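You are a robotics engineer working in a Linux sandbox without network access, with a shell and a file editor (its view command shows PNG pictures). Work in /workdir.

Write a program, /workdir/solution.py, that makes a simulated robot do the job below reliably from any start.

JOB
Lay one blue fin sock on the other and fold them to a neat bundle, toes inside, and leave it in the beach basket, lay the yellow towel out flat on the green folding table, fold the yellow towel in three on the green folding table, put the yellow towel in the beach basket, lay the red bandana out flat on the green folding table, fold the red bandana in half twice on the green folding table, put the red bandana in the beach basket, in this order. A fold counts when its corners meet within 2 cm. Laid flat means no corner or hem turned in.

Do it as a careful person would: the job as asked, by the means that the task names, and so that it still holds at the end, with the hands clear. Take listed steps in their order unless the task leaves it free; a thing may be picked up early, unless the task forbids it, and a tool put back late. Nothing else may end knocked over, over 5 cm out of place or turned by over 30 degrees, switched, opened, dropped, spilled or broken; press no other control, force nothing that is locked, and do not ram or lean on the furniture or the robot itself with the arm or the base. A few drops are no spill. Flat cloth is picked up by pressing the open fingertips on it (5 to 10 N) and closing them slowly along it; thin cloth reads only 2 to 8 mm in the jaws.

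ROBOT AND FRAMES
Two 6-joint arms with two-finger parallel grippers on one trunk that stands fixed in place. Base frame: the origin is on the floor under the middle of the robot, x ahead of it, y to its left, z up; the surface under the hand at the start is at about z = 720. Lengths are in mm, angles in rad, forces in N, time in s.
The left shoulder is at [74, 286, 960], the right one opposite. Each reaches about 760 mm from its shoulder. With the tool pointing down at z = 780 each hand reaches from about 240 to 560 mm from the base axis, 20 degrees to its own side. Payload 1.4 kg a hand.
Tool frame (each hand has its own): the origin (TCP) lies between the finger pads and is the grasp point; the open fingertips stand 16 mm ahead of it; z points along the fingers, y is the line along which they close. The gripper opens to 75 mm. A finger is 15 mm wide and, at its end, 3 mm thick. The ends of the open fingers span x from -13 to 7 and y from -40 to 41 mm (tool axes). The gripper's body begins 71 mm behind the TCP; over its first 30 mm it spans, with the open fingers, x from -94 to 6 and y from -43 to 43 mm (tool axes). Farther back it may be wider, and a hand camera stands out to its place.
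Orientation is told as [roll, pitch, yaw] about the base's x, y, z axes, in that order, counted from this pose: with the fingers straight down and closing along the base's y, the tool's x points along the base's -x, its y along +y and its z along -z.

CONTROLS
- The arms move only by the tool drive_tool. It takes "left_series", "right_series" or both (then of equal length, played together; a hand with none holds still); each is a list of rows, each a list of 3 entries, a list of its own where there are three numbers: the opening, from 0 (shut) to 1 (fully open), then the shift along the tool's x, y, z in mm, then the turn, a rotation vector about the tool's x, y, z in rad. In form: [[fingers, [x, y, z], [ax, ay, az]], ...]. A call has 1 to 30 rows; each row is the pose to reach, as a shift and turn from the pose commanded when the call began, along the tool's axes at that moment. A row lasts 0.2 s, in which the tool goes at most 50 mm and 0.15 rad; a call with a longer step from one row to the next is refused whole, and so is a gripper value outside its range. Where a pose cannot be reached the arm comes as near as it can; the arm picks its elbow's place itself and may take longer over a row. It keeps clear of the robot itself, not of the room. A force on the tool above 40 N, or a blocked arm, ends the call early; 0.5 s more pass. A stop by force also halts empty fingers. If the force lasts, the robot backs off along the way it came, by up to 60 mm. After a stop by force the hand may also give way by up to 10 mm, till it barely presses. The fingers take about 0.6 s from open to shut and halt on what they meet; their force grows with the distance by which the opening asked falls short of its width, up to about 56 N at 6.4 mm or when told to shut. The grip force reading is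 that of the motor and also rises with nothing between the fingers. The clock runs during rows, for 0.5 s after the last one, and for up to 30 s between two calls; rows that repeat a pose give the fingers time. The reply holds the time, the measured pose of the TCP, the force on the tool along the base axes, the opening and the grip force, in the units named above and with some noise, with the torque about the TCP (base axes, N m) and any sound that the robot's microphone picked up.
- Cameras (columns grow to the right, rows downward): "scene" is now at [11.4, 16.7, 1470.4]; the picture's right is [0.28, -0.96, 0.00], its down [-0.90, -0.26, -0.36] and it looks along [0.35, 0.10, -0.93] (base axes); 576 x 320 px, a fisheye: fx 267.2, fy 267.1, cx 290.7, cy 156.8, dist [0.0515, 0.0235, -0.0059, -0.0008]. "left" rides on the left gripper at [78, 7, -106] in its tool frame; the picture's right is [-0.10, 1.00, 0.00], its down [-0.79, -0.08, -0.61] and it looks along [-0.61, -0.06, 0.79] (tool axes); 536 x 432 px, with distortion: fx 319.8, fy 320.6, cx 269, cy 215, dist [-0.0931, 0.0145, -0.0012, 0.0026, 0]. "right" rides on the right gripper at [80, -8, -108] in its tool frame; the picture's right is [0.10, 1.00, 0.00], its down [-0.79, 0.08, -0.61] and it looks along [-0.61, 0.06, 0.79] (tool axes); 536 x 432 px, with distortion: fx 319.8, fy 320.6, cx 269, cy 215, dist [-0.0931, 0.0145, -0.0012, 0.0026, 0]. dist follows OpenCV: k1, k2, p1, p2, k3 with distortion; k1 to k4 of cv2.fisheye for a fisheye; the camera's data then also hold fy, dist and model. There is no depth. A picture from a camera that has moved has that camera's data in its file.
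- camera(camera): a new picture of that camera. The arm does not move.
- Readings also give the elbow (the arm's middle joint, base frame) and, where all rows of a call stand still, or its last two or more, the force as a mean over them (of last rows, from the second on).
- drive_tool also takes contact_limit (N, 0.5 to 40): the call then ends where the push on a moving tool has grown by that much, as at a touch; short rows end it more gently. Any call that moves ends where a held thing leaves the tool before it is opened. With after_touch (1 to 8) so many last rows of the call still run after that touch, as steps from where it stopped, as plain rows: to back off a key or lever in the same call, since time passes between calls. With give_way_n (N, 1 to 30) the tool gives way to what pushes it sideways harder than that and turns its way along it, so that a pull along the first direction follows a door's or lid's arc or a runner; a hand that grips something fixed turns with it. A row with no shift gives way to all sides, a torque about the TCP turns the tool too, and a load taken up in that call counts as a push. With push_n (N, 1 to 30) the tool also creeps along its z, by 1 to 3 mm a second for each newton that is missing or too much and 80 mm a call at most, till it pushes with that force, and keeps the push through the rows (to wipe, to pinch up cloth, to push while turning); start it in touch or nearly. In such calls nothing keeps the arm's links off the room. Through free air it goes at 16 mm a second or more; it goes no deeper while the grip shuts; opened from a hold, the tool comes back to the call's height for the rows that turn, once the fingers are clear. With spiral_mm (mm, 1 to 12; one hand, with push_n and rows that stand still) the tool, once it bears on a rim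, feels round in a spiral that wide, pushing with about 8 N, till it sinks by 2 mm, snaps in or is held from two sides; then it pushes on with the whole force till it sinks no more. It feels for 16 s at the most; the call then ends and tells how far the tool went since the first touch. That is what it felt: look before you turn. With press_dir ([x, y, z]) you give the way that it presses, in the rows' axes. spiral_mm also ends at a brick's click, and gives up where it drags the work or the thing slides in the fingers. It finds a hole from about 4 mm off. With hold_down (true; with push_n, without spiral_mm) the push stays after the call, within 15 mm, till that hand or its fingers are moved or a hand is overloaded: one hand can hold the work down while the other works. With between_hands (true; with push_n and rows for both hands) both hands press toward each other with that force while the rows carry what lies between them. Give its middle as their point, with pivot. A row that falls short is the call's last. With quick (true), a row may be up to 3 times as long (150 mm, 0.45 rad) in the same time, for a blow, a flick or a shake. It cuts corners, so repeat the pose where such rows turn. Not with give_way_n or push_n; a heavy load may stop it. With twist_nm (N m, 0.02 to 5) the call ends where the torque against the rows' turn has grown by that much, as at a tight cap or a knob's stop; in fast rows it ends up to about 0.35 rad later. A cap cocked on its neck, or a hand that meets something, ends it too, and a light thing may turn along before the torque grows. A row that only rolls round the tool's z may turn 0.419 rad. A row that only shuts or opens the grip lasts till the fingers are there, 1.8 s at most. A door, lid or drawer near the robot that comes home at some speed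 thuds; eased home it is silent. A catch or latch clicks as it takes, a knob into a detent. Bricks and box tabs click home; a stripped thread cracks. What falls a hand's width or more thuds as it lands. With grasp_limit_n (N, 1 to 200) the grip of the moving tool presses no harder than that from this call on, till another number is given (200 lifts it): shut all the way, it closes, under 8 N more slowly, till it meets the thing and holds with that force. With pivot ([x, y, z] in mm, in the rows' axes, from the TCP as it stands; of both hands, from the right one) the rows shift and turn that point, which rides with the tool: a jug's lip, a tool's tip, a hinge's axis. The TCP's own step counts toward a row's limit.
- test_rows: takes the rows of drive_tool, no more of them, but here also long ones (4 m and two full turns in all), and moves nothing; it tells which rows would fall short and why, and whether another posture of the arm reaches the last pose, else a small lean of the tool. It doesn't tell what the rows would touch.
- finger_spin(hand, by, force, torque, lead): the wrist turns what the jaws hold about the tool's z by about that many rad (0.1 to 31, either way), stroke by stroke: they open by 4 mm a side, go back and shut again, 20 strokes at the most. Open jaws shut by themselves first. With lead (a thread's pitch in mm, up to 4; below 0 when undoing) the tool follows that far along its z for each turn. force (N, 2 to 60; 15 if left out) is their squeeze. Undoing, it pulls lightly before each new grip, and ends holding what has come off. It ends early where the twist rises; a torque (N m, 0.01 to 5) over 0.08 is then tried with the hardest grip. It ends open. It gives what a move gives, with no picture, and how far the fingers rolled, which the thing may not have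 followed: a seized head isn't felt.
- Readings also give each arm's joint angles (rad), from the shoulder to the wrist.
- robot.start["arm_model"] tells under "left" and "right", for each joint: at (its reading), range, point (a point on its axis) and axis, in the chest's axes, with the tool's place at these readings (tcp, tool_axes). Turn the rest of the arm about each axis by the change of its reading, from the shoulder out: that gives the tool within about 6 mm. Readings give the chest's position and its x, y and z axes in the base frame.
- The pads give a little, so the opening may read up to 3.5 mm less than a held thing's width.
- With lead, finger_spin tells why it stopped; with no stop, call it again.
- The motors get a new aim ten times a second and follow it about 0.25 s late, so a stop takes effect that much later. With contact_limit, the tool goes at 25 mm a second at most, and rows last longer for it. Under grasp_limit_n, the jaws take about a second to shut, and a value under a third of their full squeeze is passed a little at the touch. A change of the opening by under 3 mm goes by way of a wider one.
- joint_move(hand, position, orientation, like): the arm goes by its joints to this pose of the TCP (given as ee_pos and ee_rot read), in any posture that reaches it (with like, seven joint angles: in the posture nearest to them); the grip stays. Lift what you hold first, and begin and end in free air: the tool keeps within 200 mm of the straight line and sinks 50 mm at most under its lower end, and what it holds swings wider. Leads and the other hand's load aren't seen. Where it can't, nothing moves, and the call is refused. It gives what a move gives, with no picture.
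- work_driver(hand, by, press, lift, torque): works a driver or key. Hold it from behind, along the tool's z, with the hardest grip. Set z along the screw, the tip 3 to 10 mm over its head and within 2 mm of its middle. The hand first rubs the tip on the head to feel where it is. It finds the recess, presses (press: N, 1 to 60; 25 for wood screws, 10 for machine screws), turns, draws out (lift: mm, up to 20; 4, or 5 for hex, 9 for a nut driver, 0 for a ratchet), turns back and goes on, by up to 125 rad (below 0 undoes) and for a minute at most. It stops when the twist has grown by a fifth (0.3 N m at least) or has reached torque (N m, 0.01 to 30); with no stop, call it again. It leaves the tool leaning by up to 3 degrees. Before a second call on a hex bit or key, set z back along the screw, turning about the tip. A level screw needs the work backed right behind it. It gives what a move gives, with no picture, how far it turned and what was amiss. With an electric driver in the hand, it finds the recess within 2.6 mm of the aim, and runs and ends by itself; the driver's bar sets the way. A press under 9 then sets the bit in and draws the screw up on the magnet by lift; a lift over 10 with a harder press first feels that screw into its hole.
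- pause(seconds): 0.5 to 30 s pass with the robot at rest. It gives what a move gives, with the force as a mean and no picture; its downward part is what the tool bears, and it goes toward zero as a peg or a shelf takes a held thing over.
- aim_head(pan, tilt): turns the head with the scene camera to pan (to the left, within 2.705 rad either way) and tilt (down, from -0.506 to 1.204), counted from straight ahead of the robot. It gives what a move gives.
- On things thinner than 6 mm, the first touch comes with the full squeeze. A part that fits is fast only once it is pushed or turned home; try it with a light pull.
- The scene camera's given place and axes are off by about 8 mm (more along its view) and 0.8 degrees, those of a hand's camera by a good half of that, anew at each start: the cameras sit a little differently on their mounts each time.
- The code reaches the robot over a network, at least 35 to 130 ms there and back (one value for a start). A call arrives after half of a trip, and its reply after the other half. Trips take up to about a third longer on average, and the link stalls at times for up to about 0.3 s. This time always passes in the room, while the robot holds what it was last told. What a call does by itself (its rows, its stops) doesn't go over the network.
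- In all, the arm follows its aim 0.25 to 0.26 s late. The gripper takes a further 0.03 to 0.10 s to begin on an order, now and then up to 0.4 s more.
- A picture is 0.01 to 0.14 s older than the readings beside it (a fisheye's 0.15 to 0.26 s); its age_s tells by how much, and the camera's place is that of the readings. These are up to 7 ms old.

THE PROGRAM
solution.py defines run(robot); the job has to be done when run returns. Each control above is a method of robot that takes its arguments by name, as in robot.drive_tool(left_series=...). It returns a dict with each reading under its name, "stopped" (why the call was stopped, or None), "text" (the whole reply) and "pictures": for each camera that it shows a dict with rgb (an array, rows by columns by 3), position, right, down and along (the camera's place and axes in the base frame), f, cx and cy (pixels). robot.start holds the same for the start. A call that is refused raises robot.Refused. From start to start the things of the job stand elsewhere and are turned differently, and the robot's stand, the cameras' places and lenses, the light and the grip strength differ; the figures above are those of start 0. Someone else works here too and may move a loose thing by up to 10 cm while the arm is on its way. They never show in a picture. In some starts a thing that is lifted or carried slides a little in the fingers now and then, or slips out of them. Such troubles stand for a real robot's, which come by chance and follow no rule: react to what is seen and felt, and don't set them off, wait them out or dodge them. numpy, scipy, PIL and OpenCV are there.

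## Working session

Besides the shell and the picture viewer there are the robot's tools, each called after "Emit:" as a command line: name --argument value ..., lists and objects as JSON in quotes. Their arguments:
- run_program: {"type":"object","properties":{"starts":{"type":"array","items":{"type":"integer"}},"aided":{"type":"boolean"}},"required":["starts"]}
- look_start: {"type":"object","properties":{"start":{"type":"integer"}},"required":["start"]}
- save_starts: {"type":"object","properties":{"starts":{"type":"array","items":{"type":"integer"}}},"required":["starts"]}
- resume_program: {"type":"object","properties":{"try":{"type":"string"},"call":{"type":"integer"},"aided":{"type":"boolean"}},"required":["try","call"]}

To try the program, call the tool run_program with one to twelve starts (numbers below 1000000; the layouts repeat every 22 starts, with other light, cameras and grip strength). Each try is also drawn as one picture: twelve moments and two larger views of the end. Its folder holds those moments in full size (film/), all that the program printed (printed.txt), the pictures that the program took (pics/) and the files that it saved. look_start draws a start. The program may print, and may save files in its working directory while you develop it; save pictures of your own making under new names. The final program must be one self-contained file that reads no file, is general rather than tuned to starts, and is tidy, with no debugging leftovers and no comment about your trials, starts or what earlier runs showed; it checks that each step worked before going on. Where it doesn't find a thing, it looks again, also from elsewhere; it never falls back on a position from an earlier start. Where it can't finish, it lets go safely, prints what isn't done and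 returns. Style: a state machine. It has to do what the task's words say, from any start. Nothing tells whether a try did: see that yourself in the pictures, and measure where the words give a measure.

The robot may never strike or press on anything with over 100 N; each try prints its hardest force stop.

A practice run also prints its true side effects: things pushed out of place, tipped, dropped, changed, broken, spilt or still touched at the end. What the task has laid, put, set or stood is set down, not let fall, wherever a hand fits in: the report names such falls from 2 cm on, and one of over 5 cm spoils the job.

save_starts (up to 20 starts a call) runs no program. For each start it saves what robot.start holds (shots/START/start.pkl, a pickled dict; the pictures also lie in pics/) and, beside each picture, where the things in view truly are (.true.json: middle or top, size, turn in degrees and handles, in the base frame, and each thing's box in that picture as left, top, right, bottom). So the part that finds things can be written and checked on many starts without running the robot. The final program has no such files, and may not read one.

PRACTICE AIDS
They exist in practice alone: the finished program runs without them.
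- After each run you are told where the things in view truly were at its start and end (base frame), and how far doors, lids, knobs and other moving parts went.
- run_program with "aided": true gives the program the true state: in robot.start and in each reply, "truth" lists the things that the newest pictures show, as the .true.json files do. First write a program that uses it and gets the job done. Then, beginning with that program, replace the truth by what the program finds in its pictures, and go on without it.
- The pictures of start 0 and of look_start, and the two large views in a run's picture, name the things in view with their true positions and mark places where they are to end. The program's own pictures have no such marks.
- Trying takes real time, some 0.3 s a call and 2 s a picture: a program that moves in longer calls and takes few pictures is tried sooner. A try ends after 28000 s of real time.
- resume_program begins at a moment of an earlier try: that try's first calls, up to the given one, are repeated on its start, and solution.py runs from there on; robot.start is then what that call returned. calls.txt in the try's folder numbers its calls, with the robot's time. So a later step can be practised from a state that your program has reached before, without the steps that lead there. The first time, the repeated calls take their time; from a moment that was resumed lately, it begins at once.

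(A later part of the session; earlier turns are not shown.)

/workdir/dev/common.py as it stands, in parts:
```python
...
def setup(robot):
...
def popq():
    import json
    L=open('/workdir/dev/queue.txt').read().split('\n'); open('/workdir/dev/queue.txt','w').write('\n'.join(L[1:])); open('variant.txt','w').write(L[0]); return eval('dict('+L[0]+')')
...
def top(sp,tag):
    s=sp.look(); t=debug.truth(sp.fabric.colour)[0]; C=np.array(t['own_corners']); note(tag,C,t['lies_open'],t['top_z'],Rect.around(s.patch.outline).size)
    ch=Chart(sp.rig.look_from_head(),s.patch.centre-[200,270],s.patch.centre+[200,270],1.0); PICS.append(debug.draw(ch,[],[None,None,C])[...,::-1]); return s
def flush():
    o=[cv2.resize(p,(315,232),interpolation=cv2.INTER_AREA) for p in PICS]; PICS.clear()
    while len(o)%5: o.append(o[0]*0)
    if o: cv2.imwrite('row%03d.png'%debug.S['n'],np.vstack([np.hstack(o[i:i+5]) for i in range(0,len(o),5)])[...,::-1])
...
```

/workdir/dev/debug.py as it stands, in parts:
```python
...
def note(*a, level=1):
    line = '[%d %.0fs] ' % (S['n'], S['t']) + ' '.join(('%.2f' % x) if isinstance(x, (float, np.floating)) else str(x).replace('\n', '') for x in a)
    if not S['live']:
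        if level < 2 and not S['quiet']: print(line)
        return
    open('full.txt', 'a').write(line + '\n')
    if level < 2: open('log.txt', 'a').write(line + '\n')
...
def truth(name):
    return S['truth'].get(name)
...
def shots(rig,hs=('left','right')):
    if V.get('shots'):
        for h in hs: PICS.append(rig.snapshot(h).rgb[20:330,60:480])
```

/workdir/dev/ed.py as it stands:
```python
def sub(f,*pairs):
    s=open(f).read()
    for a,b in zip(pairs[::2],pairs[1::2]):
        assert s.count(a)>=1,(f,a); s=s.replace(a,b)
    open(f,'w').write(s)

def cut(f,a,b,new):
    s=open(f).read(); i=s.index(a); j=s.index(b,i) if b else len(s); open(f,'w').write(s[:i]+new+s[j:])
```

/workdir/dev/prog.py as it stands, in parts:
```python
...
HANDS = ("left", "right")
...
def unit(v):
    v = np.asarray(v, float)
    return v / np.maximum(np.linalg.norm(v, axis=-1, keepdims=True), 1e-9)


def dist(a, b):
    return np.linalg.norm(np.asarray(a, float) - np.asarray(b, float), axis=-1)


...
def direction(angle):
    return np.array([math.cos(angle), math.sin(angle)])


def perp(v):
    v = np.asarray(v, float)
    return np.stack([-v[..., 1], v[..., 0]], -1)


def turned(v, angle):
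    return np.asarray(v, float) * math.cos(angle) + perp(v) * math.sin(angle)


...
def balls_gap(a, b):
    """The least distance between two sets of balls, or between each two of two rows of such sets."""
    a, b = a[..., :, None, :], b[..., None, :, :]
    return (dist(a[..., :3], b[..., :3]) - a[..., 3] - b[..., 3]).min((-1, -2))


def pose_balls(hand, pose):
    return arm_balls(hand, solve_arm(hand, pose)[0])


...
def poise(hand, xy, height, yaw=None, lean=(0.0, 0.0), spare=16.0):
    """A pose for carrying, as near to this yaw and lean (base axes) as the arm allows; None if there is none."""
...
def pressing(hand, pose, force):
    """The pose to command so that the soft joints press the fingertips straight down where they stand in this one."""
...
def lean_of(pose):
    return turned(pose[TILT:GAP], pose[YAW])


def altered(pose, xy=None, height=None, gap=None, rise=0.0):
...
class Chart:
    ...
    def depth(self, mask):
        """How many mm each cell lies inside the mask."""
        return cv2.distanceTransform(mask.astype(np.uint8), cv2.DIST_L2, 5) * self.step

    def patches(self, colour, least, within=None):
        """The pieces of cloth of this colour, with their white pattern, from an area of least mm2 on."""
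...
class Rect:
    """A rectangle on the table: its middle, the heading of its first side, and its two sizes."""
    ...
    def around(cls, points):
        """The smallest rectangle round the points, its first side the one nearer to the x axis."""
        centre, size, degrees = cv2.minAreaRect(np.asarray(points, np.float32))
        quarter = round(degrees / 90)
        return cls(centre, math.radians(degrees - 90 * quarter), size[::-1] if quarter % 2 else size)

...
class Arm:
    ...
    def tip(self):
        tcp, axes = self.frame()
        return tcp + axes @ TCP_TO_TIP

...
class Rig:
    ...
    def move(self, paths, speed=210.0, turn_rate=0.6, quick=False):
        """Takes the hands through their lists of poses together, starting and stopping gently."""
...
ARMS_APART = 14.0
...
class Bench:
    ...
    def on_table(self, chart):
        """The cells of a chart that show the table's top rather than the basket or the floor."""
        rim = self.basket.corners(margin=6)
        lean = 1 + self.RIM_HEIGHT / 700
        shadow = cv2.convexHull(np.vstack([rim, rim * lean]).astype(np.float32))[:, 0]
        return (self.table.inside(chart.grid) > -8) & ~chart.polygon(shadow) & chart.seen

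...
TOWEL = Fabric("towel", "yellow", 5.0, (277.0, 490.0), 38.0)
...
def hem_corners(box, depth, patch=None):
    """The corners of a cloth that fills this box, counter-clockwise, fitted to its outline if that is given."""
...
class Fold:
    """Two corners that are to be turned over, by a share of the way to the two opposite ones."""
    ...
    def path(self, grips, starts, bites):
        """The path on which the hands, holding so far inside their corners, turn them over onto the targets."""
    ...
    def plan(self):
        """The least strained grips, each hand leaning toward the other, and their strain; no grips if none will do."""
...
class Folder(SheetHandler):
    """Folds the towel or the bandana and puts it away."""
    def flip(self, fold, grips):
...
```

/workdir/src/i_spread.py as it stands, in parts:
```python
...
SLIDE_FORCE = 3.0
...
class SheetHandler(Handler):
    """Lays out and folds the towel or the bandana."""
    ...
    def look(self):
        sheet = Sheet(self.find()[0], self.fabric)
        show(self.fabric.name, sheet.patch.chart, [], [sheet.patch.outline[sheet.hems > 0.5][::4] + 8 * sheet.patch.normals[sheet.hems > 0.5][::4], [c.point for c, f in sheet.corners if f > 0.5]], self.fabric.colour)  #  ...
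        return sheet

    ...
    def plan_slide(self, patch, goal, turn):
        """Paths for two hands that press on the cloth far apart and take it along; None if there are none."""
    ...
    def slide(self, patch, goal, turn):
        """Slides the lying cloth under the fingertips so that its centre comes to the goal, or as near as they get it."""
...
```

```bash
cd /workdir && cat src/i_spread.py
```

```text
# ---------------------------------------------------------------- handling cloth

HANG_HEIGHT = 620.0
FOLD_ARC = ((0.06, 0.07), (0.22, 0.21), (0.38, 0.35), (0.5, 0.39), (0.62, 0.35), (0.78, 0.2), (0.92, 0.07), (1.0, 0.0))
SLIDE_FORCE = 3.0
# How much deeper each try of a pinch goes, and how far the hand rolls onto its outer finger for it.
PINCH_TRIES = ((0.0, 0.04), (8.0, 0.09), (18.0, 0.0))
LAYER_TRIES = ((0.0, 0.11), (0.0, 0.17), (6.0, 0.08), (10.0, 0.14), (10.0, 0.22))


def trailing(length, run):
    """(way gone, height) of a hand that lays a hanging cloth so that its end trails behind and does not tuck under."""
    lead = min(150.0, 0.35 * run)
    return [(0.0, length + 20), (0.3 * lead, length - 15), (lead, length - 0.5 * lead),
            ((lead + run) / 2, 0.42 * (length - 0.5 * lead)), (run - 25, 22.0), (run, 6.0)]


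class Handler:
    """Finds, takes and carries one kind of cloth."""

    def __init__(self, bench, fabric):
        self.bench, self.rig, self.fabric = bench, bench.rig, fabric

    def find(self):
        """The patches of this cloth on the table, largest first, from a view that shows them whole if any does."""
        bench, views = self.bench, []
        for wide, pan in ((False, 0.0), (True, 0.0), (True, 0.5), (True, -0.5)):
            bench.park(wide=wide)
            chart = bench.overview(pan)
            patches = chart.patches(self.fabric.colour, 3000, bench.on_table(chart))
            views.append((min((patch.real.mean() for patch in patches), default=-1.0), patches))
            if views[-1][0] > 0.97:
                break
        patches = max(views, key=lambda view: view[0])[1]
        if not patches:
            raise Setback(f"the {self.fabric.name} is not in view")
        return patches

    def closer(self, hand, spot):
        """The spot as the hand's own camera sees it."""
        chart = self.bench.close_look(hand, spot.point)
        point = spot.sighted(chart.patches(self.fabric.colour, 600))
        if point is None:
            raise Setback(f"the {self.fabric.name} is not where it was seen")
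        note("closer", hand, spot.point, point - spot.point, level=2)  # dbg
        spot = copy.copy(spot)
        spot.point = point
        show("close", chart, [], [spot.point], self.fabric.colour)  # dbg
        return spot

    def left_behind(self, hand, spot):
        """Whether a layer of cloth still lies at the spot that this hand has lifted."""
        chart = self.bench.close_look(hand, spot.point, radius=40.0)
        offsets = chart.grid - spot.point
        tip = (abs(offsets @ spot.inward - 12) < 8) & (abs(offsets @ perp(spot.inward)) < 8) & chart.seen
        note("  behind", hand, tip.sum(), (chart.mask(self.fabric.colour) & tip).sum())  # dbg
        return (chart.mask(self.fabric.colour) & tip).sum() > 0.35 * max(tip.sum(), 60)

    def take(self, grips, steady=0.0, layered=False):
        """Pinches the spots and lifts them a little; tells how far inside each spot the cloth is held.

        With steady, the inner finger keeps still, so that the rest of the cloth stays in place.
        With layered, the pinch is repeated until it has the lowest layer too.
        """
        bench, rig = self.bench, self.rig
        bench.travel({hand: altered(grip.pose, height=HOVER, gap=70) for hand, grip in grips.items()})
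        spots, bites = {hand: grip.spot for hand, grip in grips.items()}, {}
        for deeper, dip in LAYER_TRIES if layered else PINCH_TRIES:
            spots = {hand: self.closer(hand, spot) for hand, spot in spots.items()}
            poses = {hand: spot.pose(grips[hand].pose, deeper, dip) for hand, spot in spots.items()}
            halves = {hand: pose[GAP] / 2 * spots[hand].closing(pose) for hand, pose in poses.items()}
            bites.update({hand: (spot.depth + deeper) * spot.inward for hand, spot in spots.items()})
            bench.pinch(poses, self.fabric.thickness, {hand: steady * half for hand, half in halves.items()})
            w0 = {h: rig.arms[h].width for h in spots}  # dbg
            lifted = {hand: altered(pose, pose[:2] + (steady + 0.3 * layered) * halves[hand], 45 if layered else 14, gap=0)
                      for hand, pose in poses.items()}
            try:
                rig.move(lifted, speed=110)
            except Setback:
                rig.move(lifted, speed=110)
            note("PINCH", self.fabric.name, deeper, dip, [(poses[h][:2].round(), round(wrap(heading(perp(grips[h].spot.inward)) - poses[h][YAW], math.pi), 2), round(poses[h][TILT], 2), w0[h], rig.arms[h].width, nearest(self.fabric.colour, rig.arms[h].tip())) for h in spots])  # dbg
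            partial = [hand for hand in spots if layered and rig.arms[hand].holds() and self.left_behind(hand, spots[hand])]
            if partial:
                shots(rig, partial)  # dbg
                rig.move({hand: altered(lifted[hand], poses[hand][:2] + halves[hand], 9 + self.fabric.thickness)
                          for hand in partial}, speed=110)
                bench.smooth_out({hand: -spots[hand].inward for hand in partial})
            spots = {hand: spot for hand, spot in spots.items() if not rig.arms[hand].holds()}
            if not spots:
                return bites
            rig.move({hand: altered(poses[hand], height=HOVER, gap=70) for hand in spots})
        raise Setback(f"the pinch missed the {self.fabric.name}")

    def check_held(self, hands):
        if not all(self.rig.arms[hand].holds() for hand in hands):
            raise Setback(f"the {self.fabric.name} slipped out of the fingers")

    def hanging_length(self, hands):
        """How far the cloth reaches down from the hands."""
        x, y, z = np.mean([self.rig.arms[hand].tip() for hand in hands], axis=0)
        view = self.rig.look_from_head()
        ys, zs = np.meshgrid(y + np.arange(-260, 260, 4.0), np.arange(z, TABLE_Z, -4.0))
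        where = view.pixels(np.stack([np.full_like(ys, x), ys, zs], -1)).astype(np.float32)
        cloth = shrunk(coloured(cv2.remap(view.image, where, None, cv2.INTER_LINEAR), self.fabric.colour), 1)
        parts = pieces(grown(cloth, 4), 300)
        if not parts:
            raise Setback(f"the {self.fabric.name} does not hang from the hands")
        return z - zs[parts[0] & cloth].min() + 4

    def stow(self, grip, centre, way, length):
        """Carries a folded thing by one edge and lays it on the basket's floor, that edge pointing this way."""
        rig, hand = self.rig, grip.hand
        self.take({hand: grip})
        held, height = grip.pose, length + Bench.RIM_HEIGHT
        end = centre + (length / 2 - 15) * way
        yaw = outward(hand, end) + wrap(held[YAW] + heading(-way) - heading(grip.spot.inward) - outward(hand, end))
        run = length + 10
        path = [poise(hand, end - (run - along) * way, level + 6, yaw) for along, level in trailing(length - 20, run)]
        rig.move({hand: [poise(hand, held[:2] + share * length / 3 * grip.spot.inward, share * height, held[YAW])
                         for share in (0.3, 1.0)]}, speed=120)
        self.check_held([hand])
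        rig.snapshot(hand); rig.snapshot(OTHER[hand])  # dbg
        rig.move({hand: poise(hand, path[0][:2], height, yaw)})
        self.check_held([hand])
        rig.move({hand: path}, speed=110)
        self.bench.release([hand])


class SheetHandler(Handler):
    """Lays out and folds the towel or the bandana."""

    def __init__(self, bench, fabric):
        super().__init__(bench, fabric)
        self.released, self.known, self.shunned, self.slides = [], [], [], 0
        self.variant = dict(splay=0.0, low=8.0, brush=0.0)  # dbg
        self.chance = np.random.default_rng(0)

    def look(self):
        sheet = Sheet(self.find()[0], self.fabric)
        show(self.fabric.name, sheet.patch.chart, [], [sheet.patch.outline[sheet.hems > 0.5][::4] + 8 * sheet.patch.normals[sheet.hems > 0.5][::4], [c.point for c, f in sheet.corners if f > 0.5]], self.fabric.colour)  # dbg
        return sheet

    def both(self, steps, **pace):
        """Takes both hands through a list of wishes."""
        self.rig.move(clear_path(steps, {hand: self.rig.pose(hand) for hand in HANDS}), **pace)

    def trail(self, grip, worth):
        """Hangs the cloth from one hand and draws it out across the table, so that a corner comes last."""
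        rig, hand, middle = self.rig, grip.hand, self.bench.middle
        self.take({hand: grip})
        held = rig.pose(hand)
        rig.move({hand: [altered(held, height=HOVER), poise(hand, [max(held[X], 300), held[Y]], 260, held[YAW]),
                         poise(hand, (480, middle), HANG_HEIGHT)]})
        length = min(self.hanging_length([hand]), math.hypot(*self.fabric.sides) - 15)
        start, end = np.array([500, middle - 210 * SIDE[hand]]), np.array([330, middle + 250 * SIDE[hand]])
        note("length", length, lowest(self.fabric.colour, rig), level=2)  # dbg
        path = [poise(hand, start + along * unit(end - start), height)
                for along, height in trailing(length, dist(start, end))]
        rig.move({hand: path[:4]}, speed=380, turn_rate=1.6, quick=True)
        rig.move({hand: path[4:]}, speed=170)
        self.bench.release([hand])
        self.released, self.known = [end], [(end, worth), (end + length * unit(start - end), 0.7)]

    def laying_finish(self, left, right):
        """Where two hands hold the cloth up abreast, and by how much they turn for that."""
        swing = wrap(math.pi / 2 - heading(left.point - right.point))
        if abs(swing) > 1.2:
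            return []
        return [(self.aloft() + [0, SIDE[hand] * dist(left.point, right.point) / 2],
                 swing + wrap(-heading(spot.inward) - swing, math.pi)) for hand, spot in zip(HANDS, (left, right))]

    def aloft(self):
        return np.array([450.0, self.bench.middle])

    def abreast(self, grips, x, height, span):
        """The wishes of two hands that hold the cloth up square to the robot."""
        return {hand: (np.array([x, self.bench.middle + SIDE[hand] * span / 2]), height,
                       grip.pose[YAW] + grip.turn
                       - SIDE[hand] * self.variant["splay"] * (height < 40)  # dbg
                       , np.array([max(0.0, height - 40) / 430, -SIDE[hand] * np.clip((340 - span) / 300, 0, 0.5)]))
                for hand, grip in grips.items()}

    def plan_hoist(self, grips):
        left, right = (grips[hand].pose[:2] for hand in HANDS)
        centre, span, swing = (left + right) / 2, dist(left, right), wrap(math.pi / 2 - heading(left - right))
        steps = [{hand: (centre + share * (self.aloft() - centre) + turned(grip.pose[:2] - centre, share * swing) * (1 - 20 / span),
                         height, grip.pose[YAW] + share * grip.turn, (1 - share) * lean_of(grip.pose))
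                  for hand, grip in grips.items()}
                 for share, height in ((0.0, HOVER), (0.12, 150), (0.3, 270), (0.55, 370), (0.8, 460), (1.0, 530))]
        steps[-1] = self.abreast(grips, self.aloft()[0], 530, span - 20)
        hoist = clear_path(steps, {hand: grip.pose for hand, grip in grips.items()})
        clear_path([self.abreast(grips, x, height, span - 20) for x, height in ((670, 450), (460, 220), (self.bench.near + 40, 8))],
                   {hand: hoist[hand][-1] for hand in HANDS})
        return hoist

    def tauten(self, grips):
        """Draws the hands apart till the cloth holds them back, and tells how far apart they then are."""
        rig = self.rig
        span = dist(*(rig.pose(hand)[:2] for hand in HANDS))
        for asked in np.arange(span + 20, 1.15 * math.hypot(*self.fabric.sides), 18):
            self.both([self.abreast(grips, self.aloft()[0], 530, asked)])
            self.check_held(HANDS)
            span = dist(*(arm.tip() for arm in rig.arms.values()))
            if asked - span > 13:
                break
        return span

    def swing_out(self, grips, span, length):
        """Swings the hanging cloth away from the robot and draws it back, so that its hem lands trailing."""
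        end, high = np.clip(625 - length, self.bench.near + 40, 310), min(length + 40, 540)
        self.both([self.abreast(grips, 440, max(0.75 * high, self.rig.pose("left")[Z] - TABLE_Z - 20), span - 12),
                   self.abreast(grips, 360, high, span - 12)], speed=330, turn_rate=1.0, quick=True)
        marks = [(440, high), (570, high), (670, high), (620, high - 25)]
        marks += list(zip((535, 460, 390), np.linspace(high - 25, max(0.2 * length, length - 270), 4)[1:]))
        self.rig.sweep(clear_path([self.abreast(grips, *mark, span - 12) for mark in marks],
                                  {hand: self.rig.pose(hand) for hand in HANDS}))
        self.both([self.abreast(grips, end + 45, 25, span - 3), self.abreast(grips, end, 8.0, span - 3)], speed=160)
        self.check_held(HANDS)

    def spread(self, grips, hoist):
        """Hangs the cloth taut between both hands and lays it out, again if its far corners do not land free."""
        rig, bench = self.rig, self.bench
        self.take(grips)
        rig.move(hoist, turn_rate=0.7)
        span = self.tauten(grips)
        length, tries = self.hanging_length(HANDS), 1
        note("taut", span, [(rig.arms[h].width, nearest(self.fabric.colour, rig.arms[h].tip())) for h in HANDS], "length", length, lowest(self.fabric.colour, rig), "flip", [int(turned(g.spot.inward, g.turn)[0] < 0) for g in grips.values()], list(self.variant.values()))  # dbg
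        for held, hanging in (self.fabric.sides, self.fabric.sides[::-1]):
            if 0.8 * held < span < 1.04 * held and length > 0.8 * hanging:
                length, tries = min(length, hanging - 10), 3
        for attempt in range(tries):
            self.swing_out(grips, span, length)
            if attempt + 1 < tries:
                chart = bench.overview()
                sheets = [Sheet(patch, self.fabric) for patch in chart.patches(self.fabric.colour, 3000, bench.on_table(chart))]
                note("  lay", [round(f, 2) for c, f in sheets[0].corners]); show("held", chart, [], [], self.fabric.colour)  # dbg
                if sum(freedom > 0.5 for sheet in sheets for _, freedom in sheet.corners) >= 2:
                    break
        self.released = [rig.pose(hand)[:2] for hand in HANDS]
        rig.snapshot("left")  # dbg
        bench.release(HANDS, away={hand: self.variant["brush"] * unit([-1, SIDE[hand]]) for hand in HANDS})

    def rated_holds(self, sheet):
        """The sheet's holds, their worth amended by what the last handling showed."""
        holds = sheet.holds()
        points = [hold for hold in holds if hold.spot.pointed]
        for place, worth in self.known:
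            hold = min(points, key=lambda hold: dist(hold.point, place), default=None)
            if hold and dist(hold.point, place) < 90:
                hold.worth = max(hold.worth, 0.6 * worth)
        for hold in holds:
            hold.worth *= 0.4**sum(dist(hold.point, place) < 45 for place in self.shunned)
        return holds

    def ranked_pairs(self, sheet, holds):
        pairs = []
        for pair in itertools.combinations(holds, 2):
            again = all(any(dist(hold.point, place) < 55 for place in self.released) for hold in pair)
            pairs.append((sheet.promise(*pair) * self.chance.uniform(0.85, 1.15) * (0.4 if again else 1.0), pair))
        least = 0.04 if self.released else 0.5
        return sorted((pair for pair in pairs if pair[0] > least), key=lambda pair: -pair[0])[:40]

    def plan_spread(self, pair):
        for grips in itertools.islice(two_hand_grips(pair[0].spot, pair[1].spot, self.laying_finish), 3):
            try:
                return grips, self.plan_hoist(grips)
            except Setback:
                continue
        return None

    def improve(self, sheet):
        """Picks the cloth up by its most promising holds and lays it out anew, or first turns them to the hands."""
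        holds = self.rated_holds(sheet)
        pairs = self.ranked_pairs(sheet, holds)
        for promise, pair in pairs + [(0.0, None)] * bool(pairs):
            if promise < 0.6 * pairs[0][0] and self.slides < 2 and sheet.openness() > 0.42:
                self.slides += 1
                return self.present(sheet.patch, *(hold.point for hold in pairs[0][1]))
            plan = pair and self.plan_spread(pair)
            if plan:
                note("pair", promise, pairs[0][0], [round(h.worth, 2) for h in pair], [np.r_[g.pose[:2].round(), g.pose[3:5], g.turn] for g in plan[0].values()])  # dbg
                self.shunned += [hold.point for hold in pair]
                self.spread(*plan)
                worths = {hold.spot: hold.worth for hold in pair}
                self.known = [(place, worths[plan[0][hand].spot]) for hand, place in zip(HANDS, self.released)]
                self.shunned, self.slides = [], 0
                return None
        for hold in sorted(holds, key=lambda hold: -hold.worth):
            grip = one_hand_grip(hold.spot)
            if grip:
                note("single", hold.worth, grip.hand, grip.pose[[0, 1, 3, 4]])  # dbg
                self.shunned.append(hold.point)
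                self.trail(grip, hold.worth)
                self.shunned, self.slides = [], 0
                return None
        raise Setback(f"the {self.fabric.name} lies out of reach")

    # -- sliding

    def present(self, patch, first, second):
        """Slides the cloth to the middle of the table, turned so that these two points lie abreast."""
        turn = wrap(math.pi / 2 - heading(first - second), math.pi)
        ring, between = (turned(points - patch.centre, turn) for points in (patch.outline, (first + second) / 2))
        nearest_x = np.clip(600 - np.ptp(ring[:, 0]), self.bench.near + 42, 290)
        self.slide(patch, np.array([nearest_x - ring[:, 0].min(), self.bench.middle - between[1]]), turn)

    def plan_slide(self, patch, goal, turn):
        """Paths for two hands that press on the cloth far apart and take it along; None if there are none."""
        cells = patch.chart.grid[patch.chart.depth(patch.mask) > 42] - patch.centre
        for slant, share in itertools.product((0.0, 0.3, -0.3, 0.6, -0.6), (0.85, 1.0, 0.7)) if len(cells) else ():
            line = direction(math.pi / 2 - turn / 2 + slant)
            arms = {hand: share * cells[np.argmax(SIDE[hand] * cells @ line - 0.3 * abs(cells @ perp(line)))] for hand in HANDS}
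            steps = [{hand: (patch.centre + done * (goal - patch.centre) + turned(arm, done * turn), self.fabric.thickness / 2,
                             (done - 0.5) * turn, np.zeros(2)) for hand, arm in arms.items()} for done in np.linspace(0, 1, 9)]
            pairs = [{hand: poise(hand, *wishes[hand]) for hand in HANDS} for wishes in steps]
            if all(pose is not None and dist(lean_of(pose), 0) < 0.7 for pair in pairs for pose in pair.values()) and all(
                    arms_gap(pair) > ARMS_APART for pair in pairs):
                return {hand: [altered(pair[hand], gap=55) for pair in pairs] for hand in HANDS}
        return None

    def slide(self, patch, goal, turn):
        """Slides the lying cloth under the fingertips so that its centre comes to the goal, or as near as they get it."""
        for shift, twist in ((1.0, 1.0), (1.0, 0.6), (1.0, 0.3), (0.5, 0.3), (1.0, 0.0)):
            aim = patch.centre + shift * (goal - patch.centre)
            paths = self.plan_slide(patch, aim, twist * turn)
            if paths:
                break
        else:
            raise Setback(f"the {self.fabric.name} cannot be slid from where it lies")
        note("slide", patch.centre, goal, turn, shift, twist, [np.r_[p[0][:2], p[-1][:2]].round() for p in paths.values()])  # dbg
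        self.bench.travel({hand: altered(path[0], height=HOVER) for hand, path in paths.items()})
        self.bench.press({hand: path[0] for hand, path in paths.items()}, self.fabric.thickness, SLIDE_FORCE)
        self.rig.move({hand: [pressing(hand, pose, SLIDE_FORCE) for pose in path] for hand, path in paths.items()}, speed=80)
        self.rig.move({hand: [path[-1], altered(path[-1], height=HOVER)] for hand, path in paths.items()}, speed=130)

        def moved(place):
            return aim + turned(place - patch.centre, twist * turn)

        self.released, self.shunned = list(map(moved, self.released)), list(map(moved, self.shunned))
        self.known = [(moved(place), worth) for place, worth in self.known]
```

```bash
cd /workdir && cat dev/common.py dev/debug.py dev/exp19.py dev/exp13.py dev/build.py dev/ed.py dev/show.py dev/seq.py dev/off.py; cat dev/lg; ls runs | tail -5; ls
```

```text
import debug, traceback, pickle
START=int(os.getcwd().split('start')[-1].split('_')[0]) if 'start' in os.getcwd() else -1
def corners(name): return np.array(debug.truth(name)[0]['own_corners'])
def snap(b,name,pan=0.0):
    c=b.overview(pan); show(name,c,[],[np.array(t['own_corners']) for k in('yellow','red','blue') for t in debug.truth(k) or []]); return c
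def setup(robot):
    b=Bench(Rig(robot)); f=f'/workdir/dev/cache/{START}.pkl'
    if os.path.exists(f):
        b.rig.mounts,E,b.table,b.basket=pickle.load(open(f,'rb')); b.table=Rect(*b.table); b.basket=Rect(*b.basket)
        for h,a in b.rig.arms.items(): a.errors=E[h]; a.resync()
        b.park()
    else:
        b.survey(); b.calibrate(); b.survey()
        pickle.dump((b.rig.mounts,{h:a.errors for h,a in b.rig.arms.items()},*[(r.centre,r.angle,r.size) for r in (b.table,b.basket)]),open(f,'wb'))
    return b
def toss(b,xy,to=None,h=None,z=0):
    to=b.basket.centre-[70,0] if to is None else to
    h=h or ('right' if b.basket.centre[1]<0 else 'left'); p=stance(h,xy,z,gap=60); b.travel({h:altered(p,height=60)}); b.rig.move({h:altered(p,height=z-6)},speed=120); b.rig.play({h:[altered(p,height=z-6,gap=0)]})
    q=stance(h,to,250); b.rig.move({h:[altered(p,height=250,gap=0),q,stance(h,to,60)]},speed=240); b.rig.move({h:altered(b.rig.pose(h),gap=60)})
def run(robot):
    robot=debug.Proxy(robot)
    try: experiment(robot)
    except Exception: note(traceback.format_exc()[-600:].replace('\n',' | ').replace('  ','').replace('^','').replace('~',''))
    note('real',debug.time.time()-debug.S['t0'])
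def letgo(b):
    rig=b.rig
    hs=[h for h in HANDS if rig.pose(h)[GAP]<1]
    if hs:
        if max(rig.pose(h)[2] for h in hs)>760: rig.move({h:poise(h,[np.clip(rig.pose(h)[0]-0.4*(rig.pose(h)[2]-720),260,520),rig.pose(h)[1]],25,rig.pose(h)[3]) for h in hs})
        b.release(hs)
def quad(s):
    return np.array([min((c.point for c,f in s.corners),key=lambda c:dist(c,p)) for p in Rect.around(s.patch.outline).corners()])
def choice(P,i,j,share,twist=-0.5,bite=33.):
    o={0:1,1:0,2:3,3:2} if {i,j} in({0,3},{1,2}) else {0:3,3:0,1:2,2:1}
    return [Spot(P[k],unit(P[k-1]-P[k])+unit(P[(k+1)%4]-P[k]),bite,0.55,True) for k in(i,j)],[P[k]+share*(P[o[k]]-P[k]) for k in (i,j)],twist
def report(sp,tag):
    fab=sp.fabric; s=sp.look(); C=corners(fab.colour); R=Rect.around(s.patch.outline)
    note(tag,'open',debug.truth(fab.colour)[0]['lies_open'],'flat',s.flat(),[round(f,2) for c,f in s.corners],dist(C,np.roll(C,1,0)).round(),R.size.round(),s.patch.area/R.size.prod(),*([C] if s.flat() or 'FOLD' in tag else []))
    return s
def photo(b,xy):
    h='left' if xy[1]>0 else 'right'; b.park([OTHER[h]]); b.travel({h:b.viewpoint(h,np.array(xy[:2]),150)}); b.rig.snapshot(h)
def popq():
    import json
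    L=open('/workdir/dev/queue.txt').read().split('\n'); open('/workdir/dev/queue.txt','w').write('\n'.join(L[1:])); open('variant.txt','w').write(L[0]); return eval('dict('+L[0]+')')
from debug import PICS
V.update(stretch=0,over=0,H=103,slack=8,bump=0.4,t0=0.5,low=7,sweep=35,bite1=(33,45),bite2=(44,56),steady=1,shots=1)
def top(sp,tag):
    s=sp.look(); t=debug.truth(sp.fabric.colour)[0]; C=np.array(t['own_corners']); note(tag,C,t['lies_open'],t['top_z'],Rect.around(s.patch.outline).size)
    ch=Chart(sp.rig.look_from_head(),s.patch.centre-[200,270],s.patch.centre+[200,270],1.0); PICS.append(debug.draw(ch,[],[None,None,C])[...,::-1]); return s
def flush():
    o=[cv2.resize(p,(315,232),interpolation=cv2.INTER_AREA) for p in PICS]; PICS.clear()
    while len(o)%5: o.append(o[0]*0)
    if o: cv2.imwrite('row%03d.png'%debug.S['n'],np.vstack([np.hstack(o[i:i+5]) for i in range(0,len(o),5)])[...,::-1])
def squeeze(rig,s):
    for a in rig.arms.values(): a.shut=s
"""development aids: log file, annotated pictures, robot proxy"""
import os, time, pickle, numpy as np, cv2
np.set_printoptions(suppress=True, precision=2, linewidth=220)
S = dict(n=0, t=0.0, truth={}, k=0, live=False, t0=time.time(), log=[], quiet=False)
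def note(*a, level=1):
    line = '[%d %.0fs] ' % (S['n'], S['t']) + ' '.join(('%.2f' % x) if isinstance(x, (float, np.floating)) else str(x).replace('\n', '') for x in a)
    if not S['live']:
        if level < 2 and not S['quiet']: print(line)
        return
    open('full.txt', 'a').write(line + '\n')
    if level < 2: open('log.txt', 'a').write(line + '\n')
COL = [(255, 0, 255), (255, 255, 0), (0, 140, 255), (255, 255, 255), (0, 0, 0), (0, 255, 0)]
def draw(chart, lines=(), points=(), size=None, text=''):
    im = (chart.image * 130).clip(0, 255).astype('u1')[..., ::-1].copy()
    im[~chart.seen] = im[~chart.seen] // 2 + np.array([50, 0, 50], 'u1')
    k = chart.step if size is None else size / max(im.shape[:2])
    im = cv2.resize(im, None, fx=k, fy=k, interpolation=cv2.INTER_LINEAR)
    P = lambda p: np.round((chart.cells(np.asarray(p, float)[..., :2]) + 0.5) * k - 0.5).astype(np.int32)
    for i, l in enumerate(lines):
        if l is not None and len(l): cv2.polylines(im, [P(l)], True, COL[i % 6], 1)
    for i, p in enumerate(points):
        if p is not None and len(p):
            for q in np.atleast_2d(p): cv2.circle(im, tuple(int(v) for v in P(q)), 3, COL[i % 6], -1)
    im = np.ascontiguousarray(im.transpose(1, 0, 2)[::-1, ::-1])
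    cv2.putText(im, text, (3, 16), 0, 0.55, (255, 255, 255), 1, cv2.LINE_AA)
    return im
def own(name):
    t = truth(name)
    return np.array(t[0]['own_corners']) if t else np.zeros((0, 3))
def nearest(name, p):
    c = own(name)
    if not len(c): return None
    d = np.linalg.norm(c - p, axis=1); return '#%d:%.0f' % (d.argmin(), d.min())
def lowest(name, rig):
    c = own(name)
    return round(max(a.tip()[2] for a in rig.arms.values()) - c[:, 2].min()) if len(c) else None
def show(name, chart, lines=(), points=(), colour=None):
    points = list(points) + [None] * (2 - len(points)) + [own(colour)]
    if not S['live']:
        S['last'] = draw(chart, lines, points, text=name); return
    os.makedirs('dbg', exist_ok=True); S['k'] += 1
    cv2.imwrite('dbg/%03d_%04d_%s.jpg' % (S['k'], S['n'], name.replace(' ', '_')), draw(chart, lines, points, text='%d %s' % (S['n'], name)))
def truth(name):
    return S['truth'].get(name)
class Proxy:
    def __init__(self, robot, n=0):
        self.r = robot; self.start = robot.start; self.Refused = robot.Refused; S['live'] = True; S['n'] = n; self.last = robot.start
        self.eat(robot.start)
    def eat(self, r):
        if 'time' in r: S['t'] = r['time']; self.last = r
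        T = {}
        for t in r.get('truth', []) or []:
            if 'own_corners' in t: T.setdefault(t['name'].split()[0], []).append(t)
        S['truth'].update(T)
    def __getattr__(self, name):
        def f(**kw):
            r = getattr(self.r, name)(**kw); S['n'] += 1; self.eat(r)
            if r.get('stopped'): note('STOPPED', r['stopped'])
            if name == 'camera':
                os.makedirs('meta', exist_ok=True)
                c = kw['camera']
                pickle.dump(dict(camera=c, picture=r['pictures'][c], truth=r.get('truth'),
                                 reply={k: v for k, v in self.last.items() if k not in ('pictures', 'text', 'truth')}), open('meta/%04d.pkl' % S['n'], 'wb'))
            else:
                extra = [l for l in r['text'].split('\n') if not l.startswith(('left_', 'right_', 'chest', 'head', 'time', 'stop', 'left joints allow', 'right joints allow'))]
                if extra: note('TEXT', extra)
            return r
        return f
V={}
PICS=[]
def shots(rig,hs=('left','right')):
    if V.get('shots'):
        for h in hs: PICS.append(rig.snapshot(h).rgb[20:330,60:480])
def bring(sp,centre,long_way=0.0):
    for i in range(3):
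        s=sp.look(); R=Rect.around(s.patch.outline); turn=wrap(long_way-R.angle-(R.size[1]>R.size[0])*math.pi/2,math.pi); note('AT',R.centre,R.angle,R.size,debug.truth(sp.fabric.colour)[0]['top_z'])
        if dist(R.centre,centre)<22 and abs(turn)<0.1: break
        sp.slide(s.patch,np.array(centre,float),turn)
    return s
def dofold(sp,s,way,share,level,bite):
    f=Fold(hem_corners(Rect.around(s.patch.outline),bite,s.patch),np.array(way,float),share,level); st,g=f.plan(); note('strain',st); sp.flip(f,g)
def experiment(robot):
    V.update(steps='12',over=4,sweep=40); V.update(popq())
    b=setup(robot); sp=Folder(b,TOWEL)
    try:
        if '1' in V['steps']: top(sp,'FLAT'); s=bring(sp,(505,20)); top(sp,'TURNED'); dofold(sp,s,(1,0),0.655,5,38); top(sp,'FOLD1')
        if '2' in V['steps']: s=bring(sp,(425,0)); dofold(sp,s,(-1,0),1,5,38); top(sp,'FOLD2')
    finally: flush()
def experiment(robot):
    V.update(shut=0,steps='sfd',out=0,turn=-1.67,rimz=54,bite=42); V.update(popq())
    b=setup(robot); rig=b.rig; sp=Folder(b,BANDANA)
    try:
        squeeze(rig,V['shut']); s=sp.look()
        if 's' in V['steps']: sp.slide(s.patch,np.array([440.,0]),V['turn']); s=sp.look(); note('SLID')
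        if 'f' in V['steps']: note(corners('red')); sp.fold(s.patch,V['out'],1.0,2); s=top(sp,'FOLD2')
        if 'd' in V['steps']:
            h='right'; c=sp.quad(s.patch,V['bite'])[1]; g=one_hand_grip(c,[h]); sp.take({h:g},V['steady']); p=rig.pose(h); note(p)
            def go(marks): rig.move({h:[poise(h,np.array([x,y],float),z,p[YAW]+math.radians(t)) for x,y,z,t in marks]},speed=90)
            def see(): shots(rig,[h]); PICS.append(rig.snapshot('scene').rgb[40:220,270:510])
            z=V['rimz']; go([(440,-115,14,-10),(470,-170,25,-30),(480,-235,z,-45),(480,-300,z,-45)]); see(); go([(480,-350,z-15,-45),(480,-420,55,-45)]); see(); note(corners('red'))
            go([(490,-490,35,-35),(530,-525,24,-10),(610,-535,14,10)]); b.smooth_out({h:unit([1,-0.7])}); shots(rig,[h]); b.park(wide=True)
            PICS.append(rig.snapshot('scene').rgb[60:180,370:530]); t=debug.truth('red')[0]; note('IN',t['own_corners'],t['lies_open'],t['top_z']); b.travel({h:b.viewpoint(h,np.array([500.,-430]),250)}); shots(rig,[h])
    finally: flush()
"""build.py [exp file] -> solution.py with debugging (and dev/prog.py);  build.py final -> clean solution.py"""
import sys, glob, re
src = '\n\n'.join(open(f).read().rstrip('\n') + '\n' for f in sorted(glob.glob('/workdir/src/*.py')))
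open('/workdir/dev/prog.py', 'w').write(src)
if len(sys.argv) > 1:
    if sys.argv[1] == 'final':
        out = ''.join(l for l in src.splitlines(True) if not l.rstrip().endswith('# dbg'))
    else:
        out = "import os\nos.environ['OMP_NUM_THREADS']=os.environ['OPENBLAS_NUM_THREADS']='1'\nimport sys; sys.path.insert(0,'/workdir/dev')\n" + src + '\n\n' + open('/workdir/dev/common.py').read() + open(sys.argv[1]).read()
    compile(out, 'solution.py', 'exec'); open('/workdir/solution.py', 'w').write(out)
def sub(f,*pairs):
    s=open(f).read()
    for a,b in zip(pairs[::2],pairs[1::2]):
        assert s.count(a)>=1,(f,a); s=s.replace(a,b)
    open(f,'w').write(s)

def cut(f,a,b,new):
    s=open(f).read(); i=s.index(a); j=s.index(b,i) if b else len(s); open(f,'w').write(s[:i]+new+s[j:])
"""show.py n: the rows of the last n runs"""
import sys,cv2,numpy as np,glob,os
rows=[]
for R in sorted(glob.glob('/workdir/runs/[0-9]*_start*'))[-int(sys.argv[1]):]:
    v=open(R+'/variant.txt').read() if os.path.exists(R+'/variant.txt') else ''
    print(os.path.basename(R),v,flush=True); os.system('/workdir/dev/lg %s/log.txt | grep -v anchor'%R)
    for f in sorted(glob.glob(R+'/row*.png')):
        r=cv2.imread(f); cv2.putText(r,os.path.basename(R)[:3]+' '+v,(3,12),0,0.45,(255,255,255),1,cv2.LINE_AA); rows.append(r)
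k=float(sys.argv[2]) if len(sys.argv)>2 else 0.8
if rows: cv2.imwrite('/workdir/tmp/a.png',cv2.resize(np.vstack(rows),None,fx=k,fy=k,interpolation=cv2.INTER_AREA))
"""seq.py width cols run starts... : the looks at the sheets, labelled with the action before"""
import sys,cv2,numpy as np,glob,re,os
w=int(sys.argv[1]); n=int(sys.argv[2]); out=[]
for s in sys.argv[4:]:
    s,_,rng=s.partition(':'); lo,hi=(map(int,rng.split('-')) if rng else (0,99999))
    R=f'/workdir/runs/{sys.argv[3]}_start{s}'; ev=[(int(m[1]),m[2]) for l in open(R+'/log.txt') if (m:=re.match(r'\[(\d+) \d+s\] (pair|single|slide|fold|SETBACK|brush|tug|smooth|shift|stow|lay )',l))]; last=0
    for f in sorted(glob.glob(R+'/dbg/*.jpg')):
        if not re.search('('+os.environ.get('K','towel|bandana')+')'+r'\w*\.jpg',f): continue
        k=int(f.split('/')[-1].split('_')[1]); a='+'.join(e[:4] for i,e in ev if last<=i<k); last=k
        if not lo<=k<=hi or (not a and out): continue
        im=cv2.imread(f); H,W=im.shape[:2]; im=im[max(0,H-660):H-30,max(0,W//2-440):W//2+340]
        im=cv2.resize(im,(w,int(w*0.8)),interpolation=cv2.INTER_AREA); cv2.putText(im,f'{s} {k} {a}',(3,12),0,0.42,(255,255,255),1,cv2.LINE_AA); out.append(im)
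while len(out)%n: out.append(out[0]*0)
cv2.imwrite('/workdir/tmp/a.png',np.vstack([np.hstack(out[i:i+n]) for i in range(0,len(out),n)]))
"""offline access to the pictures of a run"""
import sys,glob,pickle,os,numpy as np,cv2
sys.path.insert(0,'/workdir/dev')
import debug
from prog import *
def load(run,cam='scene',lo=0,hi=10**9):
    st=int(run.rstrip('/').split('start')[-1].split('_')[0])
    f=run+'/calib.pkl' if os.path.exists(run+'/calib.pkl') else f'/workdir/dev/cache/{st}.pkl'
    mounts,E,table,basket=pickle.load(open(f,'rb'))
    b=Bench(None); b.table=Rect(*table); b.basket=Rect(*basket)
    for f in sorted(glob.glob(run+'/meta/*.pkl')):
        n=int(f[-8:-4])
        if not lo<=n<=hi: continue
        m=pickle.load(open(f,'rb'))
        if m['camera'] not in cam: continue
        if 'rgb' not in m['picture']:
            k=sorted(glob.glob(run+'/meta/*.pkl')).index(f)
            pics=sorted([p for p in glob.glob(run+'/pics/*.png') if not os.path.basename(p).startswith('000')],key=lambda p:int(os.path.basename(p).split('_')[0]))
            pics=pics[len(pics)-len(glob.glob(run+'/meta/*.pkl')):]
            m['picture']['rgb']=cv2.imread(pics[k])[...,::-1]
        v=View(m['picture']); v.balance(np.array([90.,132,112])); c=m['camera']
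        if c=='scene': v=v.remounted(mounts['scene'])
        else:
            a=Arm(c,m['reply']); a.errors=E[c]; v=hand_view(v,c,a.joints,a.errors,mounts[c]); v.hidden=gripper_mask(v,*a.frame(),a.width)
        T={}
        for t in m['truth'] or []:
            if 'own_corners' in t: T.setdefault(t['name'].split()[0],[]).append(t)
        yield n,v,b,T
def chart(v,b,step=2.0,height=3.0):
    low,_,high,_=b.table.corners(margin=30); return Chart(v,low,high,step,height)
def sheet(ims,cols,w=None):
    if w: ims=[cv2.resize(i,(w,int(i.shape[0]*w/i.shape[1])),interpolation=cv2.INTER_AREA) for i in ims]
    H=max(i.shape[0] for i in ims); W=max(i.shape[1] for i in ims)
    ims=[np.pad(i,((0,H-i.shape[0]),(0,W-i.shape[1]),(0,0))) for i in ims]
    while len(ims)%cols: ims.append(ims[0]*0)
    cv2.imwrite('/workdir/tmp/a.png',np.vstack([np.hstack(ims[i:i+cols]) for i in range(0,len(ims),cols)]))
#!/bin/sh
sed -E 's/array\(//g; s/np\.float64\(//g; s/\.([], ])/\1/g; s/ +/ /g; s/\[ /[/g; s/[(),'"'"']//g' "$@" | cut -c1-${W:-260}
045_start4
046_start4
047_start4
048_start4
049_start12
dev
pics
runs
shots
solution.py
src
start0
tmp
```

```bash
cd /workdir && dev/lg runs/049_start12/log.txt | head -50; cat tmp/feas.py; ls runs/049_start12
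```

```text
[2 204s] anchor left True [0.62 0.34 0.4 ]
[3 205s] anchor right True [0.62 0.06 -0.5 ]
[6 207s] FLAT [[298 -246 723] [591 -257 726] [599 241 727] [309 245 726]] 1.00 729.00 [310.51 510.52]
[10 210s] AT [454.1 -4.6] -0.03 [310.56 510.47] 729.00
[10 210s] slide [453.71 -6.52] [505 20] -1.54 1.00 1.00 [[383 143 652 96] [524 -155 359 -55]]
[18 225s] AT [485.8 27.54] 0.29 [506.21 302.65] 733.00
[18 225s] slide [488.49 29.72] [505 20] -0.29 1.00 1.00 [[480 119 522 108] [495 -64 484 -72]]
[26 237s] AT [487.8 31.54] 0.21 [498.56 313.7 ] 750.00
[26 237s] slide [491.65 28.64] [505 20] -0.21 1.00 1.00 [[482 112 513 104] [500 -65 494 -73]]
[34 250s] TURNED [[274 158 723] [270 -137 727] [754 -58 728] [681 230 726]] 0.92 756.00 [501.12 324.23]
[36 251s] strain 0.38
[43 262s] PINCH towel 0.00 0.04 [[263 128] 0.0 0.5 1.6 1.6 #0:24 [275 -134] 0.26 0.5 2.7 2.7 #1:10]
[44 267s] arrived [1.5 [-2 -3 1] [-0.57 0.5  0 ] 2.6 [1 1 3] [1  0.5 -0 ]]
[54 275s] FOLD1 [[505 195 727] [588 -78 734] [753 -59 728] [681 230 726]] 0.65 756.00 [333.94 318.58]
[58 278s] AT [562.88 50.4 ] 0.23 [333.98 318.56] 756.00
[58 278s] slide [567.98 44.9 ] [425 0] -0.23 1.00 1.00 [[566 135 444 88] [575 -50 410 -94]]
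[66 292s] AT [445.12 10.4 ] 0.02 [305.94 322.97] 766.00
[66 292s] slide [451.25 3.62] [425 0] 1.55 1.00 1.00 [[533 98 332 84] [355 -87 514 -98]]
[74 306s] AT [416.17 -6.04] -0.20 [323.34 301.01] 762.00
[74 306s] slide [421.43 -3.4 ] [425 0] 0.20 1.00 1.00 [[430 85 416 89] [415 -91 436 -88]]
[79 314s] strain 0.58
[86 323s] PINCH towel 0.00 0.04 [[578 113] 0.0 0.5 2.6 2.6 #2:10 [542 -163] 0.0 0.5 5.0 4.8 #1:120]
[87 329s] arrived [2.3 [4 -2 2] [-2.44 0.36 0.4 ] 4.0 [6 1 1] [2.16 0.5  -0 ]]
[97 338s] FOLD2 [[250 9 726] [361 10 734] [322 148 729] [289 166 726]] 0.37 762.00 [212.74 338.66]
[99 340s] real 694.80
import sys,time; sys.path.insert(0,'/workdir/dev')
from prog import *
import prog
V.update(stretch=0,over=0,H=103,slack=8,bump=0.4,low=7)
def nododge(*a): raise Setback('x')
prog.dodging_path=nododge
size,share,bite={'t1':((498,299),2/3,38),'t2':((335,299),1,38),'b2':((410,209),1,44),'b1':((410,410),1,33)}[sys.argv[1]]
t=time.time(); ys=(120,60,0,-60,-120); A=(180,192,225,270,315,348,0); D=lambda s:'.' if s>0.94 else str(round(10*s))
print(sys.argv[1],'way',A)
for x in (530,500,470,440,420,400,380,350,320):
    print(x,' '.join(''.join(D(Fold(hem_corners(Rect((x,y),math.radians(a),size),bite),direction(math.radians(a)),share,5).plan()[0]) for y in ys) for a in A))
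print(time.time()-t)
calls.txt
dbg
film
film.png
full.txt
log.txt
meta
pics
printed.txt
row099.png
solution.py
variant.txt
```

```bash
cd /workdir && python3 - <<'E'
import sys; sys.path.insert(0,'dev')
from ed import *
cut('src/i_spread.py','    def plan_slide(self','    def slide(self','''    def plan_slide(self, patch, goal, turn):
        """Paths for two hands that press on the cloth where they least rumple it, and take it along; None if there are none."""
        chart, shares = patch.chart, np.linspace(0, 1, 9)
        cells, inner = (chart.grid[mask] - patch.centre for mask in (patch.mask, chart.depth(patch.mask) > 40))
        if not len(inner):
            return None
        rays = [direction(angle) for angle in np.arange(0, 2 * math.pi, math.pi / 8)]
        arms = np.unique([share * inner[np.argmax(inner @ ray - narrow * abs(inner @ perp(ray)))] // 8 * 8 + 4
                          for ray in rays for share, narrow in ((1.0, 0.0), (1.0, 3.0), (0.7, 3.0))], axis=0)
        options = []
        for hand in HANDS:
            paths = [(arm, [poise(hand, patch.centre + done * (goal - patch.centre) + turned(arm, done * turn),
                                  self.fabric.thickness / 2, (done - 0.5) * turn) for done in shares]) for arm in arms]
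            options.append([(arm, path, np.array([pose_balls(hand, pose) for pose in path])) for arm, path in paths
                            if all(pose is not None and dist(lean_of(pose), 0) < 0.75 for pose in path)])
        flow = unit(turned(goal - patch.centre, -turn / 2) + turn * perp(cells[::37]))
        for left, right in sorted(itertools.product(*options), key=lambda pair: rumpling(cells[::37], flow, pair[0][0], pair[1][0])):
            if balls_gap(left[2], right[2]).min() > ARMS_APART:
                return {hand: [altered(pose, gap=55) for pose in option[1]] for hand, option in zip(HANDS, (left, right))}
        return None

''')
sub('src/i_spread.py','class Handler:','''def rumpling(cells, flow, first, second):
    """How much two hands at these places push and shear, rather than pull, a cloth whose cells are to go these ways."""
    offsets = cells - np.array([first, second])[:, None]
    ahead, aside = (offsets * flow).sum(-1), (offsets * perp(flow)).sum(-1)
    load = abs(aside.mean(1)).max() / (dist(first, second) + 1)
    return (0.5 + load) * (np.clip(ahead, 0, None)**2 + 0.4 * aside**2).min(0).mean()


class Handler:''')
E
cat > tmp/t.py <<'E'
import sys,time; sys.path.insert(0,'/workdir/dev')
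from off import *
for n,v,b,T in load('/workdir/runs/049_start12','scene',0,19):
    c=chart(v,b); p=c.patches('yellow',3000,b.on_table(c))[0]
    if n in(10,18):
        sp=SheetHandler(b,TOWEL)
        for g,t in (((495,10),-1.54),((495,10),1.6),((440,10),1.6),((400,0),0),((505,20),-0.29)):
            t0=time.time(); P=sp.plan_slide(p,np.array(g,float),t); print(n,g,t,P and [np.r_[q[0][:2],q[-1][:2]].round() for q in P.values()],round(time.time()-t0,1))
E
python3 dev/build.py && python3 tmp/t.py
```

```text
10 (495, 10) -1.54 [array([458., 141., 643.,  11.]), array([ 458., -219.,  283.,   -1.])] 0.7
10 (495, 10) 1.6 [array([458., 141., 347.,  10.]), array([ 394., -155.,  645.,  -46.])] 0.7
10 (440, 10) 1.6 [array([514., 141., 290.,  66.]), array([ 458., -155.,  588.,   18.])] 1.0
10 (400, 0) 0 [array([346., 101., 292., 108.]), array([ 338., -123.,  284., -116.])] 0.6
10 (505, 20) -0.29 [array([570., 197., 674., 182.]), array([346., -11., 400.,  47.])] 0.8
18 (495, 10) -1.54 [array([332.,  26., 486., 166.]), array([ 652.,  -38.,  432., -156.])] 0.7
18 (495, 10) 1.6 [array([596., 138., 384., 115.]), array([ 348., -110.,  639., -126.])] 0.8
18 (440, 10) 1.6 [array([644., 186., 280., 161.]), array([ 356.,  -22.,  496., -120.])] 0.7
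18 (400, 0) 0 [array([620.,  82., 532.,  52.]), array([300., -46., 212., -76.])] 1.7
18 (505, 20) -0.29 [array([332.,  26., 354.,  61.]), array([652., -38., 643., -92.])] 0.9
```

```bash
cd /workdir && python3 - <<'E'
import sys; sys.path.insert(0,'dev')
from ed import *
sub('src/i_spread.py','''        self.rig.move({hand: [pressing(hand, pose, SLIDE_FORCE) for pose in path] for hand, path in paths.items()}, speed=80)
''','''        shots(self.rig)  # dbg
        self.rig.move({hand: [pressing(hand, pose, SLIDE_FORCE) for pose in path] for hand, path in paths.items()}, speed=80)
        note("  lag", [(self.rig.arms[h].tip() - paths[h][-1][:3]).round() for h in HANDS]); shots(self.rig)  # dbg
''')
E
cat > dev/exp19.py <<'E'
def at(sp):
    s=sp.look(); R=Rect.around(s.patch.outline); note('AT',R.centre,R.angle,R.size,debug.truth(sp.fabric.colour)[0]['top_z']); return s,R
def dofold(sp,s,way,share,level,bite):
    f=Fold(hem_corners(Rect.around(s.patch.outline),bite,s.patch),np.array(way,float),share,level); st,g=f.plan(); note('strain',st); sp.flip(f,g)
def experiment(robot):
    global SLIDE_FORCE
    V.update(steps='t1s2',over=4,sweep=40,sf=3,sh=0.655,x1=490,x2=425); V.update(popq()); SLIDE_FORCE=V['sf']
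    b=setup(robot); sp=Folder(b,TOWEL)
    try:
        s,R=at(sp)
        if 't' in V['steps']: sp.slide(s.patch,np.array([V['x1'],10.]),-1.57-R.angle); top(sp,'TURNED'); s,R=at(sp)
        if '1' in V['steps']: dofold(sp,s,(1,0),V['sh'],5,38); top(sp,'FOLD1'); s,R=at(sp)
        if 's' in V['steps']: V['shots']=0; sp.slide(s.patch,np.array([V['x2'],0.]),-R.angle); V['shots']=1; top(sp,'SLID'); s,R=at(sp)
        if '2' in V['steps']: dofold(sp,s,(-1,0),1,5,38); top(sp,'FOLD2')
    finally: flush()
E
python3 dev/build.py dev/exp19.py; printf "sf=5\n" > dev/queue.txt
```

```text
(no output)
```

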